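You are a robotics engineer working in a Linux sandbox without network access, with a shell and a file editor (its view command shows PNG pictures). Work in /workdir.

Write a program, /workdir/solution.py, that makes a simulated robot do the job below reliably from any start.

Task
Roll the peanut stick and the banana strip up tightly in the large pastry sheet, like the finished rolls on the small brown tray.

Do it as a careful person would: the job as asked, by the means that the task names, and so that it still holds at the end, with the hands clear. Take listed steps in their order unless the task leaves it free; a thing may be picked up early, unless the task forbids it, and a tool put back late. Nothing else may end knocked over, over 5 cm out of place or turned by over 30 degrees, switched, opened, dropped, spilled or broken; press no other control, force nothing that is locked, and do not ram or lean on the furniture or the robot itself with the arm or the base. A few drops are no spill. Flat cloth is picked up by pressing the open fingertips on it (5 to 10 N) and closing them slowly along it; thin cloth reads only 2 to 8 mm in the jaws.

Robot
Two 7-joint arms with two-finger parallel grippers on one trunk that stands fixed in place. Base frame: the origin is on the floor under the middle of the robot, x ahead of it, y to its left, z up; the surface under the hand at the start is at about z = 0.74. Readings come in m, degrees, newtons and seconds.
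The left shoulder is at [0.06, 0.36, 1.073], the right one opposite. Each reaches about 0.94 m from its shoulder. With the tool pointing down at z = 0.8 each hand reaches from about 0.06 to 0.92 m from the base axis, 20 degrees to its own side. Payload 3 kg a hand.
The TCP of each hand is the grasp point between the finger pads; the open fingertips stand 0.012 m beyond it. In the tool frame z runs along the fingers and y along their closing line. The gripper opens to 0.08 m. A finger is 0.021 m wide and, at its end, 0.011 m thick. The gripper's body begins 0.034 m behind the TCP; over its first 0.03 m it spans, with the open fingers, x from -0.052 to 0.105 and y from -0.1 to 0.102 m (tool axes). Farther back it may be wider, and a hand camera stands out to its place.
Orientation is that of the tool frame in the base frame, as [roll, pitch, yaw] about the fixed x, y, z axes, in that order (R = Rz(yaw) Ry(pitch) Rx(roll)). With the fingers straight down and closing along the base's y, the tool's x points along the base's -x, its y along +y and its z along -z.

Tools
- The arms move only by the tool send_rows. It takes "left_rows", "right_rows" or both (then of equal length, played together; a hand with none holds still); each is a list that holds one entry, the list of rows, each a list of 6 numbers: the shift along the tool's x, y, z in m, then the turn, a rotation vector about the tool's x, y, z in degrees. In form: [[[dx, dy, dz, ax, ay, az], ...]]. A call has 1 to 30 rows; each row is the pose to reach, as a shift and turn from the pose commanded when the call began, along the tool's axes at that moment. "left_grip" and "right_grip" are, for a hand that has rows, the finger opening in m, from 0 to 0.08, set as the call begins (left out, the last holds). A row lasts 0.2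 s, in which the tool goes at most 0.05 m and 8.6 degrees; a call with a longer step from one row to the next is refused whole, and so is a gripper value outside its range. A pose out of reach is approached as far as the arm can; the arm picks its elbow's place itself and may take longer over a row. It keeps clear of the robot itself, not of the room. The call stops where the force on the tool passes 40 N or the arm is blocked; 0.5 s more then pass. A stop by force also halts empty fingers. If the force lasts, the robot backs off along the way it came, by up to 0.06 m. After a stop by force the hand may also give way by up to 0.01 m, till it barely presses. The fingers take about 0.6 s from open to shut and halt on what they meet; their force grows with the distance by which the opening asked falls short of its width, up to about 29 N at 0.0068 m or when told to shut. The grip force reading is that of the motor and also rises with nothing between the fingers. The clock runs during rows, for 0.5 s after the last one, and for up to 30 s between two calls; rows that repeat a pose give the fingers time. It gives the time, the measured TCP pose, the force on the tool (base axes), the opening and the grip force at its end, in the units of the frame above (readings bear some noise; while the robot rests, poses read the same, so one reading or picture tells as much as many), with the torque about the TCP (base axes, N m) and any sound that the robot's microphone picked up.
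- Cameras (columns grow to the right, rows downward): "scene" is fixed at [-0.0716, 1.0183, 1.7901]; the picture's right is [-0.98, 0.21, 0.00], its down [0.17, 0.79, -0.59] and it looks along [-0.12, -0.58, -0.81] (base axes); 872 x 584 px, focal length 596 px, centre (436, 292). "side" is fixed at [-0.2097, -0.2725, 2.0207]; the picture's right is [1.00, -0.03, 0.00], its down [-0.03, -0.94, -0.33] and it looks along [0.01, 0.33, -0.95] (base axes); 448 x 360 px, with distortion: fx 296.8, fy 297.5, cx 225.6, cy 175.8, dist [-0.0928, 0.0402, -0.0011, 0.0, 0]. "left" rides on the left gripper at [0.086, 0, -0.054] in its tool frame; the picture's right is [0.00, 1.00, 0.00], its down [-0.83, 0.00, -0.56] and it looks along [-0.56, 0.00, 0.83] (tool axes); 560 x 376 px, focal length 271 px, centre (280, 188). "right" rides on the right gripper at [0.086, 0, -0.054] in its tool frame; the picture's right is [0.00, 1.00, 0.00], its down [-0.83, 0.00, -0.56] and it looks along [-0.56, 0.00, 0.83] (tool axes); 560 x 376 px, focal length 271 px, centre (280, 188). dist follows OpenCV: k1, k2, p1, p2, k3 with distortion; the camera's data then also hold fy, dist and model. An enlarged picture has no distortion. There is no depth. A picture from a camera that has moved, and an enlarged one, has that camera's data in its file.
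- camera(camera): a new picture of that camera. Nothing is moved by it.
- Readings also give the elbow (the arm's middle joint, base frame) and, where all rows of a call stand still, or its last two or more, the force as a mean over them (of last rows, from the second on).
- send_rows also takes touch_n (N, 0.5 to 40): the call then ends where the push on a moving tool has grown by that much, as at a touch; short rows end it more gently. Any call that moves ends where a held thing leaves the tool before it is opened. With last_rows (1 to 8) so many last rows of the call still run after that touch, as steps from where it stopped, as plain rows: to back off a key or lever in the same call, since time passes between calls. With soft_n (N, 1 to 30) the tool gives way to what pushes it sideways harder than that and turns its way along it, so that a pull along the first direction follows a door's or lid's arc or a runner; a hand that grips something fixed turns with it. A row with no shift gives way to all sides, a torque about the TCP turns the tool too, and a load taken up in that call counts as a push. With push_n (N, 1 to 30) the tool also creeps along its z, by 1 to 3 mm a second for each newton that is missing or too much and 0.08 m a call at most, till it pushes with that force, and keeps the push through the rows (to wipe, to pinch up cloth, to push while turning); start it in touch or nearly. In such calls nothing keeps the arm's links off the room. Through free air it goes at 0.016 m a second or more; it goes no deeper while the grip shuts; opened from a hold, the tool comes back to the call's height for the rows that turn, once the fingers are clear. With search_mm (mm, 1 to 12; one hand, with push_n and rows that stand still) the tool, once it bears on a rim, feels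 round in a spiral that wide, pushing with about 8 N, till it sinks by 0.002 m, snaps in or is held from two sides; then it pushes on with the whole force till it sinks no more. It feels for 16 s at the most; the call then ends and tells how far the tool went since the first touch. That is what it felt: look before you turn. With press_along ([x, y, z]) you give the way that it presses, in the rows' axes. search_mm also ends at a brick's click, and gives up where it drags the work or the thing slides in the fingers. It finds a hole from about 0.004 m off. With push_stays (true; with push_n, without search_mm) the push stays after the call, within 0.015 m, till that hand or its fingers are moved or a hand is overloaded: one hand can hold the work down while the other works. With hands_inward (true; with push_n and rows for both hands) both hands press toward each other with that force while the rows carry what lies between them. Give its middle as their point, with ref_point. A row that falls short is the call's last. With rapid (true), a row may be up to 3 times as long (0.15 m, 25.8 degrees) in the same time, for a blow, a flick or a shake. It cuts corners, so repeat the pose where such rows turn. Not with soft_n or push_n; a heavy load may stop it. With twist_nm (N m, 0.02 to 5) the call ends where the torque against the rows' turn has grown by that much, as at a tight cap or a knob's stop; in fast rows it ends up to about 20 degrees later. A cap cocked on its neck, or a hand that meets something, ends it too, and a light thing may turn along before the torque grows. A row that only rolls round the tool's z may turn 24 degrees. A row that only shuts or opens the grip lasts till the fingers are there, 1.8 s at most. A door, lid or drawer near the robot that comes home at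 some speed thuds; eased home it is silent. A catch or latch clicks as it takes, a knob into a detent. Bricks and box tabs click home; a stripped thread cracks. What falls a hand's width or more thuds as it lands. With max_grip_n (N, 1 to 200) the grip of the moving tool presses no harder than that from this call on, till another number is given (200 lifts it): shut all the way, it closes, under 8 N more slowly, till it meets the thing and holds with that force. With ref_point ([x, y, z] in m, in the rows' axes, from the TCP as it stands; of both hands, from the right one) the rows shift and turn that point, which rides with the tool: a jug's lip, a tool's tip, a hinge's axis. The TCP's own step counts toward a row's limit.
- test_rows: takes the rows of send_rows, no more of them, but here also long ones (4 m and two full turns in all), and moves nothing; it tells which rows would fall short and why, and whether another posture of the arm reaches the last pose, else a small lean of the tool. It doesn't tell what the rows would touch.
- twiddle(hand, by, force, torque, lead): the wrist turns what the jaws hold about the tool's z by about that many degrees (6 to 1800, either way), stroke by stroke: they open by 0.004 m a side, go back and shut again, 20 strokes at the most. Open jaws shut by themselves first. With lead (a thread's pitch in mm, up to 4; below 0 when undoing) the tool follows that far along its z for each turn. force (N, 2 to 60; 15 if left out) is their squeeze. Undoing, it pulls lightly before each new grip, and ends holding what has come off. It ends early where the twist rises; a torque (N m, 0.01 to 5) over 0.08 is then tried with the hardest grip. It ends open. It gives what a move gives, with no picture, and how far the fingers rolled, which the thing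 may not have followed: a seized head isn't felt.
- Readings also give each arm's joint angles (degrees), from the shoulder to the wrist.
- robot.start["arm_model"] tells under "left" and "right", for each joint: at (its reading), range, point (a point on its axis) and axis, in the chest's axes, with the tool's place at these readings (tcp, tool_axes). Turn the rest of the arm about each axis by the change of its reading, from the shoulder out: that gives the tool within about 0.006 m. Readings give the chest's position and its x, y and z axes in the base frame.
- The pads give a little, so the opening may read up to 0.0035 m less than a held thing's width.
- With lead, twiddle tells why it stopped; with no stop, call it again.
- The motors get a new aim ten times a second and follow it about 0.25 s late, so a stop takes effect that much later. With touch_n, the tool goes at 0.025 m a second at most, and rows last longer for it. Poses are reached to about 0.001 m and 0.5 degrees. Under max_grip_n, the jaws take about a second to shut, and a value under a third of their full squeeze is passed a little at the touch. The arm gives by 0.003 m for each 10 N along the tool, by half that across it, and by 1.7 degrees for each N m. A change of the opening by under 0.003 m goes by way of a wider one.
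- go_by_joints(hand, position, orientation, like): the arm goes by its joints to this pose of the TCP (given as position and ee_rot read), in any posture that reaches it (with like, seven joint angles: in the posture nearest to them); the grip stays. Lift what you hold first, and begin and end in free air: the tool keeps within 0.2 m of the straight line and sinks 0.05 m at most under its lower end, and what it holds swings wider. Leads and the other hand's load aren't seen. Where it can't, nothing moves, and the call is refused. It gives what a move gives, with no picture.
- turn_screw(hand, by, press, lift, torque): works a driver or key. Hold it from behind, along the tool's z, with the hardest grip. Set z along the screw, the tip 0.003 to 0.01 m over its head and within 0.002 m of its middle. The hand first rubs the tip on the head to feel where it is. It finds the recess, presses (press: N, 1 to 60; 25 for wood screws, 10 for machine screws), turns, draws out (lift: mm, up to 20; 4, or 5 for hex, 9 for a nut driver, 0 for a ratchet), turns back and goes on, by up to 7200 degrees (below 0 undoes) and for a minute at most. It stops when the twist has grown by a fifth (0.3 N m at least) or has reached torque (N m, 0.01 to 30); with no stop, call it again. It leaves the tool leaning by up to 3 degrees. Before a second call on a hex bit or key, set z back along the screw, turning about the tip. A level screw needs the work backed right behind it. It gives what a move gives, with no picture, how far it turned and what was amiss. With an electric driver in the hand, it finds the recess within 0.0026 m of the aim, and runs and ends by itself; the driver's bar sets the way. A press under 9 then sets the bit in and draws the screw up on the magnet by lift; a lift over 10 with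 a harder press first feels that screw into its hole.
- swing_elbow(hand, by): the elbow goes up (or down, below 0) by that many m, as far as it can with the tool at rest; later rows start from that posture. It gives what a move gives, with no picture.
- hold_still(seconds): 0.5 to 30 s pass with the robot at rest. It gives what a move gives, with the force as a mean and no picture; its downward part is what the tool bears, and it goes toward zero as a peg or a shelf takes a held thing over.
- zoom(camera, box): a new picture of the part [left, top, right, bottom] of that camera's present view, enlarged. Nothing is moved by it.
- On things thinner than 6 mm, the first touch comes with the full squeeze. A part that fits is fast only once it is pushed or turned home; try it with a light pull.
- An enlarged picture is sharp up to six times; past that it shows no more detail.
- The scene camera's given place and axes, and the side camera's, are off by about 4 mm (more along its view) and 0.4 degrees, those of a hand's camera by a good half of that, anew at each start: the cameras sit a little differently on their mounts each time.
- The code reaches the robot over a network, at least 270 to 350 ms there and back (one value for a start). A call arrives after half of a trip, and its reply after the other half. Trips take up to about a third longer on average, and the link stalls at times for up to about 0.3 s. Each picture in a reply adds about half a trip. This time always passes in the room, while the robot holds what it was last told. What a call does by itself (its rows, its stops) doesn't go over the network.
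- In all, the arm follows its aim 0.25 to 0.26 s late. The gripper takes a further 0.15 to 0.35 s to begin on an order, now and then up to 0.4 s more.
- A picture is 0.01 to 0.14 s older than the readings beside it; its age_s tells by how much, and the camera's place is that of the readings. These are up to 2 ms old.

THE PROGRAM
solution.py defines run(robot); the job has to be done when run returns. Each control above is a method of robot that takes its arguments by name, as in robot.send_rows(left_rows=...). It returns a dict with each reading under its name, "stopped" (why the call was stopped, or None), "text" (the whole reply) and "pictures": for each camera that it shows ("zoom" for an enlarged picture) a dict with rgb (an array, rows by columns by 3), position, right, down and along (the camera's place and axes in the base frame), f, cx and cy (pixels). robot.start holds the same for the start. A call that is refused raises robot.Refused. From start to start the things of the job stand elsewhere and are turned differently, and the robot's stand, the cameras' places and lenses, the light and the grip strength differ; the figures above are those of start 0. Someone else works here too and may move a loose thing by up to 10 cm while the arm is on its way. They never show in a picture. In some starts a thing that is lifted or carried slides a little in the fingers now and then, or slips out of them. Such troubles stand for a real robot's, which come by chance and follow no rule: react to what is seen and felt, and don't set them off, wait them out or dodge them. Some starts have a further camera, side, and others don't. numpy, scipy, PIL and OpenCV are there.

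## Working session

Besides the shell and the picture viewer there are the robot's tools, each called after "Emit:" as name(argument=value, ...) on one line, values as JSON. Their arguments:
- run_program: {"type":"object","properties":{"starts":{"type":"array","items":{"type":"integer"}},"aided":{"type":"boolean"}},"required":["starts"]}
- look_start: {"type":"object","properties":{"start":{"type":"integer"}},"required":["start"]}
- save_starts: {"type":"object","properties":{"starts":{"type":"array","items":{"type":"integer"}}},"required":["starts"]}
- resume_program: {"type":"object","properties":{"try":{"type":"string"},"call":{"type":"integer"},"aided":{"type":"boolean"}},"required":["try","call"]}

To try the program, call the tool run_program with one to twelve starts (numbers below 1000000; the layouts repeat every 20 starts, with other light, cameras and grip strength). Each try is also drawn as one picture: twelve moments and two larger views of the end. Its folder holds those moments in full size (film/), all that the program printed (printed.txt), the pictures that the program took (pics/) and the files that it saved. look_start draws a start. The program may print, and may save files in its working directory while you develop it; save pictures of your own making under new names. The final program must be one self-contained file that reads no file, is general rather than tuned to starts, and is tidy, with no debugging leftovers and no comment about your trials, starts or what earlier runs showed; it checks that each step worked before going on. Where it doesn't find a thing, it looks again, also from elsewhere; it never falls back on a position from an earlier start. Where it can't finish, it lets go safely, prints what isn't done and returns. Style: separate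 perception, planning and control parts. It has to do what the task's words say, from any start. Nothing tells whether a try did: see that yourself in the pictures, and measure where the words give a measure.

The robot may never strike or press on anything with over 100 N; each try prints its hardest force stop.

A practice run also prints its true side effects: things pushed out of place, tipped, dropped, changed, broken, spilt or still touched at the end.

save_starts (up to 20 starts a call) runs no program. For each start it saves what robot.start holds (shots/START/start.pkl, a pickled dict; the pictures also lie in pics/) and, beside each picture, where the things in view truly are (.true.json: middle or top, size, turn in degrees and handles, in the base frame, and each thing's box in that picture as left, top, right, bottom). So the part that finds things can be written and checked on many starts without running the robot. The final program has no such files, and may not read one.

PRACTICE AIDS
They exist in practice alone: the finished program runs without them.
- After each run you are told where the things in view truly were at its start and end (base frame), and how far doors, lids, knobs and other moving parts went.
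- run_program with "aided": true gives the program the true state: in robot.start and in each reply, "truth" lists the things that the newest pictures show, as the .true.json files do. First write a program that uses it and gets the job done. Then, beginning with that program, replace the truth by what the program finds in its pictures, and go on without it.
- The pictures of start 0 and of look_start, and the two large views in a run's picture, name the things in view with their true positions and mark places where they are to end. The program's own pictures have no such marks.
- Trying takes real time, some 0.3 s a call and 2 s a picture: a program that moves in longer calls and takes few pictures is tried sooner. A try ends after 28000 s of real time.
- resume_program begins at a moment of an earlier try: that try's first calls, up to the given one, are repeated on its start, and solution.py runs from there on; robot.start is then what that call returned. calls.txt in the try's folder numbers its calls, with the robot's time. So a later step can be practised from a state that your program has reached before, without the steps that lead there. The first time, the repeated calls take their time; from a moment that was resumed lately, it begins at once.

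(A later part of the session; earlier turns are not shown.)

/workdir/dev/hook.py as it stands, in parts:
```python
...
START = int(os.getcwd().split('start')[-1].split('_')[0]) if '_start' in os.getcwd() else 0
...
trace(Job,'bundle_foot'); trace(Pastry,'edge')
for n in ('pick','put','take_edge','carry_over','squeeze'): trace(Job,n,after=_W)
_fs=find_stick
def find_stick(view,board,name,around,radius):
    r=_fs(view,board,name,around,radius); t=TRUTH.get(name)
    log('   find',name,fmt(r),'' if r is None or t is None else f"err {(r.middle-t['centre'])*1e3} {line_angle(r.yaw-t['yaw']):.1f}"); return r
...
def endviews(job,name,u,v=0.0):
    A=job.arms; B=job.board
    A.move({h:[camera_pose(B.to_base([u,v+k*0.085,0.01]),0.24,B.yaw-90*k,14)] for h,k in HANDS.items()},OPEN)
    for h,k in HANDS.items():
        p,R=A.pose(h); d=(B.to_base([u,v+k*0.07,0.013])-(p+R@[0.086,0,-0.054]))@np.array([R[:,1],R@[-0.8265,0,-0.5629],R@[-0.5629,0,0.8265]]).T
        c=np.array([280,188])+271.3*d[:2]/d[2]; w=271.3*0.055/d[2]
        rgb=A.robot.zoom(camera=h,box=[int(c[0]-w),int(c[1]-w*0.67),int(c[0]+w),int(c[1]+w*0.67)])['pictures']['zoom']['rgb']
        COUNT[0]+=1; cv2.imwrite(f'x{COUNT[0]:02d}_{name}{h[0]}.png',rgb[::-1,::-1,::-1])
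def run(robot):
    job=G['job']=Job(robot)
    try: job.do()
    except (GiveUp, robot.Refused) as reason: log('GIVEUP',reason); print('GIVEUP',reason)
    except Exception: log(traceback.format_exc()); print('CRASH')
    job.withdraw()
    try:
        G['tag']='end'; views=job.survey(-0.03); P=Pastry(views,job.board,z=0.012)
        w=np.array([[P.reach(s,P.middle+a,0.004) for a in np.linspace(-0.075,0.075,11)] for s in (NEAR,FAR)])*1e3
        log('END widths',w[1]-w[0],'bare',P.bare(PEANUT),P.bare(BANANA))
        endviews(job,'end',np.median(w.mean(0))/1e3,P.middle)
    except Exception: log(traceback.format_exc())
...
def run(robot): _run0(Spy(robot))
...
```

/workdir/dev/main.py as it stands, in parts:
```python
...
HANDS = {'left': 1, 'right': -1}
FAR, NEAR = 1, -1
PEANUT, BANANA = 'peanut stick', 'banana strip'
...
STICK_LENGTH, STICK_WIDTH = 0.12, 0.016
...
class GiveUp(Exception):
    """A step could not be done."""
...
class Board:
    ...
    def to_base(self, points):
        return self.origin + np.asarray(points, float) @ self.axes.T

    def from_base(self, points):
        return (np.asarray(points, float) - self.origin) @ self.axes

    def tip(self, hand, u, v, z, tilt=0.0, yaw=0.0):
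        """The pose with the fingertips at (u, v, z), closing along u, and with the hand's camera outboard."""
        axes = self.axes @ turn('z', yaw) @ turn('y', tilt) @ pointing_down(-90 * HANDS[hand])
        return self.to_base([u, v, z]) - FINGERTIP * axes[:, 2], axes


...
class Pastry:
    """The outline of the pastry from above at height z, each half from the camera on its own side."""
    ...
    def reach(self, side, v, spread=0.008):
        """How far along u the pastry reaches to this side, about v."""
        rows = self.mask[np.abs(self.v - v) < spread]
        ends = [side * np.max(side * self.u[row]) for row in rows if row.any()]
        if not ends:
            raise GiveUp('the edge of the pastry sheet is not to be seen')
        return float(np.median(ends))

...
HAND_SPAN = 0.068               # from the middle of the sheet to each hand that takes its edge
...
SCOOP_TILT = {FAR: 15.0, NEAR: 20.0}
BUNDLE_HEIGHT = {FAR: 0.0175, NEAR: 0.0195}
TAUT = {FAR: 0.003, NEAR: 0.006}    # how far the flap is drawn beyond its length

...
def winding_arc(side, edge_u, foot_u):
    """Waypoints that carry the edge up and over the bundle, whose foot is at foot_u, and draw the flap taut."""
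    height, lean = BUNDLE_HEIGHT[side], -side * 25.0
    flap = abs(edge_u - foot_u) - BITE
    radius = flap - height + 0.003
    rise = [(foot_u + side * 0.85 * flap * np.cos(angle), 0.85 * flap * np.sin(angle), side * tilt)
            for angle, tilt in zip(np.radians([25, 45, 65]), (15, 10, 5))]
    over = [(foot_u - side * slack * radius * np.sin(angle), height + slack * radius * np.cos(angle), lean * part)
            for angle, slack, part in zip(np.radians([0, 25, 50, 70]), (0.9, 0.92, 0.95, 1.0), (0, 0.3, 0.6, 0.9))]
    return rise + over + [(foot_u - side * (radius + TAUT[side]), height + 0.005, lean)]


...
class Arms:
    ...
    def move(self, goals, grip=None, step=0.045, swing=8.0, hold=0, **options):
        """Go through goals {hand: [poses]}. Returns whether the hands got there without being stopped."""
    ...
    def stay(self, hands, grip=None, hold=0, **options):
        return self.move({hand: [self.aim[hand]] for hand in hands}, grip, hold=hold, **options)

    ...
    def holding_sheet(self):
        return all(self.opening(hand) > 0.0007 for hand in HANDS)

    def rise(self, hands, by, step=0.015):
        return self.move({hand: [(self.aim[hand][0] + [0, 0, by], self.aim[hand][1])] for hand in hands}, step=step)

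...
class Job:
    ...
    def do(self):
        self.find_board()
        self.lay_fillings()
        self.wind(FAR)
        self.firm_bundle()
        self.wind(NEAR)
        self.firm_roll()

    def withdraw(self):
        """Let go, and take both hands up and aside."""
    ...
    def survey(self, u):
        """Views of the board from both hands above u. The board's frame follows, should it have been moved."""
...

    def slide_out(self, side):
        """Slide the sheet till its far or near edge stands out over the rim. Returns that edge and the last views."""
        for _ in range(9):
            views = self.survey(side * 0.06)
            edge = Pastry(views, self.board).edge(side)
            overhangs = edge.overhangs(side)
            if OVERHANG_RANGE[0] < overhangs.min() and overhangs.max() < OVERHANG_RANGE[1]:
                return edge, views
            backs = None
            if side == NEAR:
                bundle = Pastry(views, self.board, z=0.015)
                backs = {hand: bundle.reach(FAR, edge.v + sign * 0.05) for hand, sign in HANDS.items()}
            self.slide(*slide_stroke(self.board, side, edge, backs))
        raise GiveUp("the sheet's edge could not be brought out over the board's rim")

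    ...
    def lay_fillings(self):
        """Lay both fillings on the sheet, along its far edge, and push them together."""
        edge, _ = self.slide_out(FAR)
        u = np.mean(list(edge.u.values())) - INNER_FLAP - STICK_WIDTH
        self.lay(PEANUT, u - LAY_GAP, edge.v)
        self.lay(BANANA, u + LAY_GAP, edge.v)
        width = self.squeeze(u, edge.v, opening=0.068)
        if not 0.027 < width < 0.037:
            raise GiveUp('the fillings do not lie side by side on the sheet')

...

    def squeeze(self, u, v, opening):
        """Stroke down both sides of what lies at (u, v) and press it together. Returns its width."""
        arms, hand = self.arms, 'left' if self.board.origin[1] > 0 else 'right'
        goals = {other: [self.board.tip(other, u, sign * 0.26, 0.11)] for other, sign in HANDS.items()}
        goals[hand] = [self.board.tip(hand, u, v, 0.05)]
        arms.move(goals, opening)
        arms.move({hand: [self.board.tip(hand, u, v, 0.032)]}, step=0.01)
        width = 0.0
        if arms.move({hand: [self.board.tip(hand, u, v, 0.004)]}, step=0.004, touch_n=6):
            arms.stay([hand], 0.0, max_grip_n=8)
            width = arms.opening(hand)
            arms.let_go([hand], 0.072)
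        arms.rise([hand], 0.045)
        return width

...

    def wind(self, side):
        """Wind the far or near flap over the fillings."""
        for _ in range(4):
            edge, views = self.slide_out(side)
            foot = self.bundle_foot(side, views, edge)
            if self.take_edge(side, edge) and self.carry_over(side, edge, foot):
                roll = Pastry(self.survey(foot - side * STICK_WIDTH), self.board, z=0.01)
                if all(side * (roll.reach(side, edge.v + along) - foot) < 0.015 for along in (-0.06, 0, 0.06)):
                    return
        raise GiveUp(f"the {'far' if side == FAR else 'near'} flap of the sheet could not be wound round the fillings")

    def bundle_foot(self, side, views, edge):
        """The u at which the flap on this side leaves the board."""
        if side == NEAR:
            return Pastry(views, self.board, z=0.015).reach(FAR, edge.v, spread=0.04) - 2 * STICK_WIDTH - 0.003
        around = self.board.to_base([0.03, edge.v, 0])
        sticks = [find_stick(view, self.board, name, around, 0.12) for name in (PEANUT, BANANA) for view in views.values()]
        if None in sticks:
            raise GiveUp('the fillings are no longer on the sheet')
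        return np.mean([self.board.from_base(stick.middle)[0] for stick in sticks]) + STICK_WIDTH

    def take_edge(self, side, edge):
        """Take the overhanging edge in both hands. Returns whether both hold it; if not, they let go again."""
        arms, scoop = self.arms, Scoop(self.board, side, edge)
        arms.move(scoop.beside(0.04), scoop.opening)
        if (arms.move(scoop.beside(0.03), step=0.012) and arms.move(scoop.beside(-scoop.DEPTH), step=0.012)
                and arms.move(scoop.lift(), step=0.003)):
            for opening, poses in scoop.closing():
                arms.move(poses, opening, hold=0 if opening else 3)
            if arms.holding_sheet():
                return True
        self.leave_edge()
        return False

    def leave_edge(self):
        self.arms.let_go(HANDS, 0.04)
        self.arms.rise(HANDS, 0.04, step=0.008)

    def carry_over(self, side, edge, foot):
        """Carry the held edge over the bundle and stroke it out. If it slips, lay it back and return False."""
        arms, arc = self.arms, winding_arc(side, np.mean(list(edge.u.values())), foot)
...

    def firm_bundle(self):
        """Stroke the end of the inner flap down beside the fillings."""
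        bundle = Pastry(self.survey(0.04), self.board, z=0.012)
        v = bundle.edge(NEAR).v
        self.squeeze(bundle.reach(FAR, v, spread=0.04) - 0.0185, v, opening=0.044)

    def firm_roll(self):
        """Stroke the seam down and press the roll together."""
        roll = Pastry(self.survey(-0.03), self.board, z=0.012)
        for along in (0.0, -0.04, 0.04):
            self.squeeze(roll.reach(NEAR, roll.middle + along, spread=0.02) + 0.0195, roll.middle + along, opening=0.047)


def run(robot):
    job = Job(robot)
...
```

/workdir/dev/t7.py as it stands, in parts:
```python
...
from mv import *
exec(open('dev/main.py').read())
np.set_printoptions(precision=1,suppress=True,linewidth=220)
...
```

View /workdir/dev/m.png

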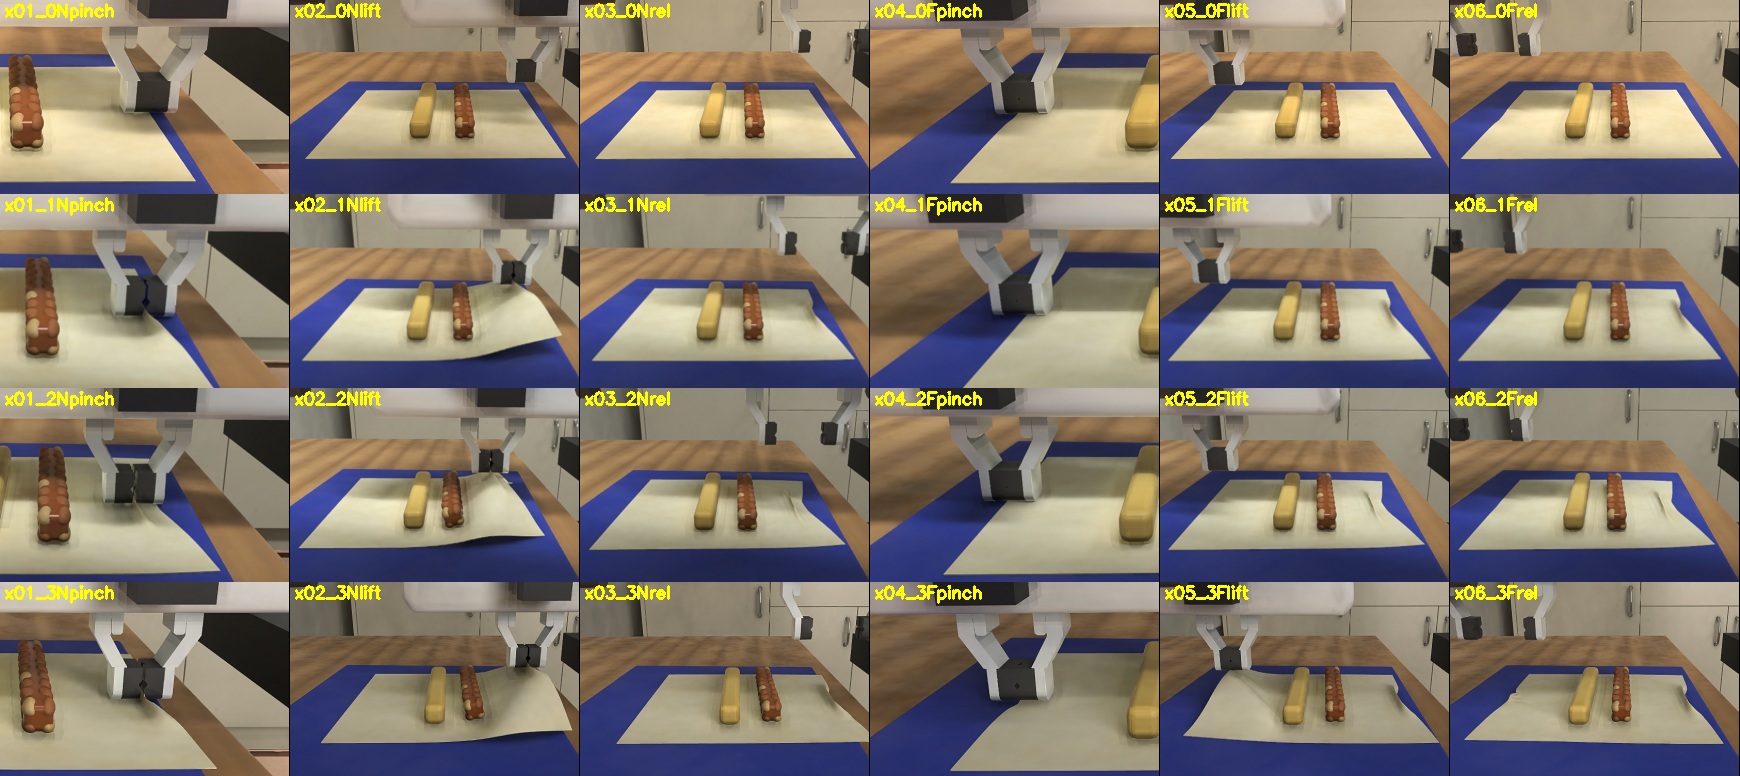

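```bash
cd /workdir && cp dev/main.py dev/old/main2.py && python3 - <<'E'
s=open('dev/main.py').read()
def rep(a,b,n=1):
    global s
    assert s.count(a)>=1,a
    s=s.replace(a,b)
rep('''BUNDLE_HEIGHT = {FAR: 0.0175, NEAR: 0.0195}
TAUT = {FAR: 0.003, NEAR: 0.006} ''','''PINCH_OPENING, PINCH_INSET = 0.035, 0.025       # of the jaws, and from the edge to their inner pad
BUNDLE_HEIGHT = {NEAR: 0.0175, FAR: 0.0195}
TAUT = {NEAR: 0.003, FAR: 0.006} ''')
rep("""rise = [(foot_u + side * 0.85 * flap * np.cos(angle), 0.85 * flap * np.sin(angle), side * tilt)""",
    """rise = [(foot_u + side * 0.85 * flap * np.cos(angle), 0.85 * flap * np.sin(angle), tilt * (side == FAR))""")
rep('''        self.wind(FAR)
        self.firm_bundle()
        self.wind(NEAR)
''','''        self.wind(NEAR)
        self.firm_bundle()
        self.wind(FAR)
''')
rep("def slide_out(self, side):","def slide_out(self, side, loaded=False):")
rep('''            if side == NEAR:
                bundle = Pastry(views, self.board, z=0.015)
                backs = {hand: bundle.reach(FAR, ''','''            if loaded:
                bundle = Pastry(views, self.board, z=0.015)
                backs = {hand: bundle.reach(-side, ''')
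rep('''        edge, _ = self.slide_out(FAR)
        u = np.mean(list(edge.u.values())) - INNER_FLAP - STICK_WIDTH
''','''        _, views = self.slide_out(FAR)
        edge = Pastry(views, self.board).edge(NEAR)
        u = np.mean(list(edge.u.values())) + INNER_FLAP + STICK_WIDTH
''')
rep("width = self.squeeze(u, edge.v, opening=0.068)","width = self.squeeze(u, edge.v, 0.068, 0.0)")
rep("def squeeze(self, u, v, opening):","def squeeze(self, u, v, opening, closed):")
rep("arms.stay([hand], 0.0, max_grip_n=8)\n            width","arms.stay([hand], closed, hold=2, max_grip_n=8)\n            width")
a=s.index("    def wind(self, side):"); b=s.index("    def take_edge(self, side, edge):")
s=s[:a]+'''    def wind(self, side):
        """Wind the far or near flap over the fillings."""
        for _ in range(4):
            if side == FAR:
                edge, views = self.slide_out(side, loaded=True)
            else:
                views = self.survey(-0.02)
                edge = Pastry(views, self.board).edge(side)
            foot = self.bundle_foot(side, views, edge)
            if (self.take_edge(side, edge) if side == FAR else self.pinch_edge(edge)) and self.carry_over(side, edge, foot):
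                roll = Pastry(self.survey(foot - side * STICK_WIDTH), self.board, z=0.01)
                if all(side * (roll.reach(side, edge.v + along) - foot) < 0.015 for along in (-0.06, 0, 0.06)):
                    return
        raise GiveUp(f"the {'far' if side == FAR else 'near'} flap of the sheet could not be wound round the fillings")

    def bundle_foot(self, side, views, edge):
        """The u at which the flap on this side leaves the board."""
        if side == FAR:
            return Pastry(views, self.board, z=0.015).reach(NEAR, edge.v, spread=0.04) + 2 * STICK_WIDTH + 0.003
        around, middles = self.board.to_base([0.03, edge.v, 0]), []
        for name in (PEANUT, BANANA):
            sticks = list(filter(None, [find_stick(view, self.board, name, around, 0.12) for view in views.values()]))
            if not sticks:
                raise GiveUp(f'the {name} is no longer on the sheet')
            middles.append(np.mean([self.board.from_base(stick.middle)[0] for stick in sticks]))
        return min(middles) - STICK_WIDTH / 2

    def pinch_edge(self, edge):
        """Pinch up the near edge in both hands. Returns whether both hold it; if not, they let go again."""
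        def poses(z):
            return {hand: [self.board.tip(hand, edge.u[hand] + PINCH_INSET - PINCH_OPENING / 2, edge.v + sign * HAND_SPAN, z)]
                    for hand, sign in HANDS.items()}

        arms = self.arms
        if (arms.move(poses(0.03), PINCH_OPENING) and arms.move(poses(0.004), step=0.012)
                and arms.stay(HANDS, hold=5, push_n=8) and arms.stay(HANDS, 0.0, hold=4, push_n=8) and arms.holding_sheet()):
            return True
        arms.rise(HANDS, 0.002)
        self.leave_edge()
        return False

'''+s[b:]
a=s.index("    def firm_bundle(self):"); b=s.index("def run(robot):")
s=s[:a]+'''    def firm_bundle(self):
        """Stroke the end of the inner flap down beside the fillings."""
        bundle = Pastry(self.survey(0.0), self.board, z=0.012)
        v = bundle.edge(FAR).v
        self.squeeze(bundle.reach(NEAR, v, spread=0.04) + 0.0185, v, 0.044, 0.036)

    def firm_roll(self):
        """Stroke the seam down and press the roll together."""
        roll = Pastry(self.survey(0.04), self.board, z=0.012)
        for along in (0.0, -0.04, 0.04):
            self.squeeze(roll.reach(FAR, roll.middle + along, spread=0.02) - 0.0195, roll.middle + along, 0.047, 0.037)


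'''+s[b:]
open('dev/main.py','w').write(s)
h=open('dev/hook.py').read()
h=h.replace("'take_edge','carry_over'","'take_edge','pinch_edge','carry_over'").replace("views=job.survey(-0.03)","views=job.survey(0.03)")
open('dev/hook.py','w').write(h)
E
cat > dev/exp.py <<'E'

INNER_FLAP=[0.064,0.070][START//20%2]
def _look_ends(job,name):
    A=job.arms; B=job.board; u=B.from_base(TRUTH[PEANUT]['centre'])[0]+0.008; v=B.from_base(TRUTH[PEANUT]['centre'])[1]
    job.survey(u); q={h:A.state[h+'_joint angles'] for h in HANDS}; aim=dict(A.aim)
    endviews(job,name,u,v)
    A.move({h:[aim[h]] for h in HANDS})
_fb=Job.firm_bundle
def _fbx(self):
    _look_ends(self,'fold'); _fb(self); _look_ends(self,'tuck')
Job.firm_bundle=_fbx
_fr=Job.firm_roll
def _frx(self):
    _look_ends(self,'outer'); _fr(self)
Job.firm_roll=_frx
E
cat dev/main.py dev/hook.py dev/exp.py > solution.py; python3 -c "import ast;ast.parse(open('solution.py').read())"
```

```text
(no output)
```

Emit:
run_program(starts=[692,709,681,706,693,710], aided=true)

```text
start 692: the program ran to its end; ended at 300 s after 174 calls; force stops 1, the hardest at 40 N; side effects: none; picture: runs/040_start692/film.png
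truly, at the start (base frame, m): large pastry sheet middle [0.329, 0.0, 0.756]; peanut stick middle [0.328, 0.275, 0.752], turned -88.0 degrees; banana strip middle [0.413, 0.26, 0.752], turned -90.0 degrees; finished pastry roll middle [0.598, 0.059, 0.754], turned -86.0 degrees; small brown tray middle [0.628, 0.059, 0.751], turned -89.0 degrees; finished pastry roll middle [0.656, 0.06, 0.754], turned -93.0 degrees; blue pastry board middle [0.345, 0.007, 0.748], turned -92.0 degrees; filling dish middle [0.385, 0.26, 0.745], turned -90.0 degrees
truly, at the end (base frame, m): large pastry sheet middle [0.38, 0.0, 0.762]; peanut stick middle [0.356, 0.0, 0.765], turned -90.0 degrees; banana strip middle [0.372, 0.003, 0.765], turned -91.0 degrees; filling dish middle [0.385, 0.26, 0.745], turned -90.0 degrees; blue pastry board middle [0.345, 0.007, 0.748], turned -92.0 degrees; finished pastry roll middle [0.598, 0.059, 0.754], turned -86.0 degrees; small brown tray middle [0.628, 0.059, 0.751], turned -89.0 degrees; finished pastry roll middle [0.656, 0.06, 0.754], turned -93.0 degrees
GIVEUP the sheet's edge could not be brought out over the board's rim

start 709: the program ran to its end; ended at 386 s after 227 calls; force stops 0; side effects: none; picture: runs/040_start709/film.png
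truly, at the start (base frame, m): large pastry sheet middle [0.329, 0.0, 0.756]; peanut stick middle [0.259, 0.286, 0.748], turned 156.0 degrees; banana strip middle [0.385, 0.3, 0.752], turned 147.0 degrees; filling dish middle [0.387, 0.291, 0.745], turned -84.0 degrees; finished pastry roll middle [0.61, 0.082, 0.754], turned -80.0 degrees; finished pastry roll middle [0.668, 0.09, 0.754], turned -87.0 degrees; small brown tray middle [0.641, 0.086, 0.751], turned -83.0 degrees; blue pastry board middle [0.362, -0.003, 0.748], turned -91.0 degrees
truly, at the end (base frame, m): large pastry sheet middle [0.428, -0.01, 0.763]; peanut stick middle [0.413, -0.007, 0.765], turned 84.0 degrees; banana strip middle [0.431, -0.016, 0.766], turned 85.0 degrees; filling dish middle [0.387, 0.291, 0.745], turned -84.0 degrees; finished pastry roll middle [0.61, 0.082, 0.754], turned -80.0 degrees; blue pastry board middle [0.359, -0.003, 0.748], turned -91.0 degrees; small brown tray middle [0.641, 0.086, 0.751], turned -83.0 degrees; finished pastry roll middle [0.668, 0.09, 0.754], turned -87.0 degrees
GIVEUP the sheet's edge could not be brought out over the board's rim

start 681: the program ran to its end; ended at 328 s after 183 calls; force stops 0; side effects: none; picture: runs/040_start681/film.png
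truly, at the start (base frame, m): large pastry sheet middle [0.429, -0.15, 0.756]; peanut stick middle [0.457, 0.11, 0.752], turned -90.0 degrees; banana strip middle [0.57, 0.19, 0.748], turned -95.0 degrees; blue pastry board middle [0.47, -0.147, 0.748], turned -96.0 degrees; finished pastry roll middle [0.716, -0.062, 0.754], turned -91.0 degrees; small brown tray middle [0.746, -0.064, 0.751], turned -94.0 degrees; finished pastry roll middle [0.774, -0.066, 0.754], turned -98.0 degrees; filling dish middle [0.485, 0.11, 0.745], turned -90.0 degrees
truly, at the end (base frame, m): large pastry sheet middle [0.499, -0.154, 0.767]; peanut stick middle [0.492, -0.151, 0.765], turned -96.0 degrees; banana strip middle [0.508, -0.155, 0.765], turned -96.0 degrees; filling dish middle [0.485, 0.11, 0.745], turned -90.0 degrees; blue pastry board middle [0.471, -0.147, 0.748], turned -96.0 degrees; finished pastry roll middle [0.716, -0.062, 0.754], turned -91.0 degrees; small brown tray middle [0.746, -0.064, 0.751], turned -94.0 degrees; finished pastry roll middle [0.774, -0.066, 0.754], turned -98.0 degrees

start 706: the program ran to its end; ended at 302 s after 176 calls; force stops 0; side effects: none; picture: runs/040_start706/film.png
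truly, at the start (base frame, m): large pastry sheet middle [0.479, -0.15, 0.756]; peanut stick middle [0.402, 0.085, 0.748], turned -73.0 degrees; banana strip middle [0.563, 0.11, 0.752], turned -90.0 degrees; filling dish middle [0.535, 0.11, 0.745], turned -90.0 degrees; blue pastry board middle [0.512, -0.154, 0.748], turned -98.0 degrees; finished pastry roll middle [0.751, 0.022, 0.754], turned -81.0 degrees; small brown tray middle [0.781, 0.025, 0.751], turned -84.0 degrees; finished pastry roll middle [0.808, 0.028, 0.754], turned -88.0 degrees
truly, at the end (base frame, m): large pastry sheet middle [0.556, -0.156, 0.767]; peanut stick middle [0.546, -0.156, 0.765], turned -99.0 degrees; banana strip middle [0.561, -0.159, 0.765], turned -99.0 degrees; filling dish middle [0.535, 0.11, 0.745], turned -90.0 degrees; finished pastry roll middle [0.751, 0.022, 0.754], turned -81.0 degrees; small brown tray middle [0.781, 0.025, 0.751], turned -84.0 degrees; blue pastry board middle [0.512, -0.154, 0.748], turned -98.0 degrees; finished pastry roll middle [0.808, 0.028, 0.754], turned -88.0 degrees

start 693: the program ran to its end; ended at 305 s after 175 calls; force stops 0; side effects: none; picture: runs/040_start693/film.png
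truly, at the start (base frame, m): large pastry sheet middle [0.379, 0.05, 0.756]; peanut stick middle [0.552, 0.379, 0.748], turned 101.0 degrees; banana strip middle [0.465, 0.29, 0.752], turned -105.0 degrees; finished pastry roll middle [0.709, 0.068, 0.754], turned -122.0 degrees; filling dish middle [0.435, 0.31, 0.745], turned -90.0 degrees; finished pastry roll middle [0.658, 0.096, 0.754], turned -115.0 degrees; small brown tray middle [0.685, 0.081, 0.751], turned -118.0 degrees; blue pastry board middle [0.39, 0.053, 0.748], turned -84.0 degrees
truly, at the end (base frame, m): large pastry sheet middle [0.426, 0.051, 0.768]; peanut stick middle [0.417, 0.049, 0.765], turned 98.0 degrees; banana strip middle [0.433, 0.053, 0.765], turned -82.0 degrees; filling dish middle [0.435, 0.31, 0.745], turned -90.0 degrees; blue pastry board middle [0.39, 0.053, 0.748], turned -84.0 degrees; finished pastry roll middle [0.658, 0.096, 0.754], turned -115.0 degrees; small brown tray middle [0.685, 0.081, 0.751], turned -118.0 degrees; finished pastry roll middle [0.709, 0.068, 0.754], turned -122.0 degrees

start 710: the program ran to its end; ended at 315 s after 176 calls; force stops 0; side effects: none; picture: runs/040_start710/film.png
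truly, at the start (base frame, m): large pastry sheet middle [0.479, -0.05, 0.755]; peanut stick middle [0.4, 0.232, 0.748], turned -69.0 degrees; banana strip middle [0.694, 0.234, 0.748], turned 42.0 degrees; blue pastry board middle [0.526, -0.041, 0.748], turned -86.0 degrees; finished pastry roll middle [0.766, -0.048, 0.754], turned -89.0 degrees; small brown tray middle [0.797, -0.049, 0.751], turned -92.0 degrees; finished pastry roll middle [0.824, -0.051, 0.754], turned -96.0 degrees; filling dish middle [0.535, 0.21, 0.745], turned -90.0 degrees
truly, at the end (base frame, m): large pastry sheet middle [0.568, -0.048, 0.767]; peanut stick middle [0.558, -0.051, 0.765], turned -87.0 degrees; banana strip middle [0.574, -0.052, 0.765], turned 93.0 degrees; filling dish middle [0.535, 0.21, 0.745], turned -90.0 degrees; blue pastry board middle [0.526, -0.041, 0.748], turned -86.0 degrees; finished pastry roll middle [0.766, -0.048, 0.754], turned -89.0 degrees; small brown tray middle [0.797, -0.049, 0.751], turned -92.0 degrees; finished pastry roll middle [0.824, -0.051, 0.754], turned -96.0 degrees
```

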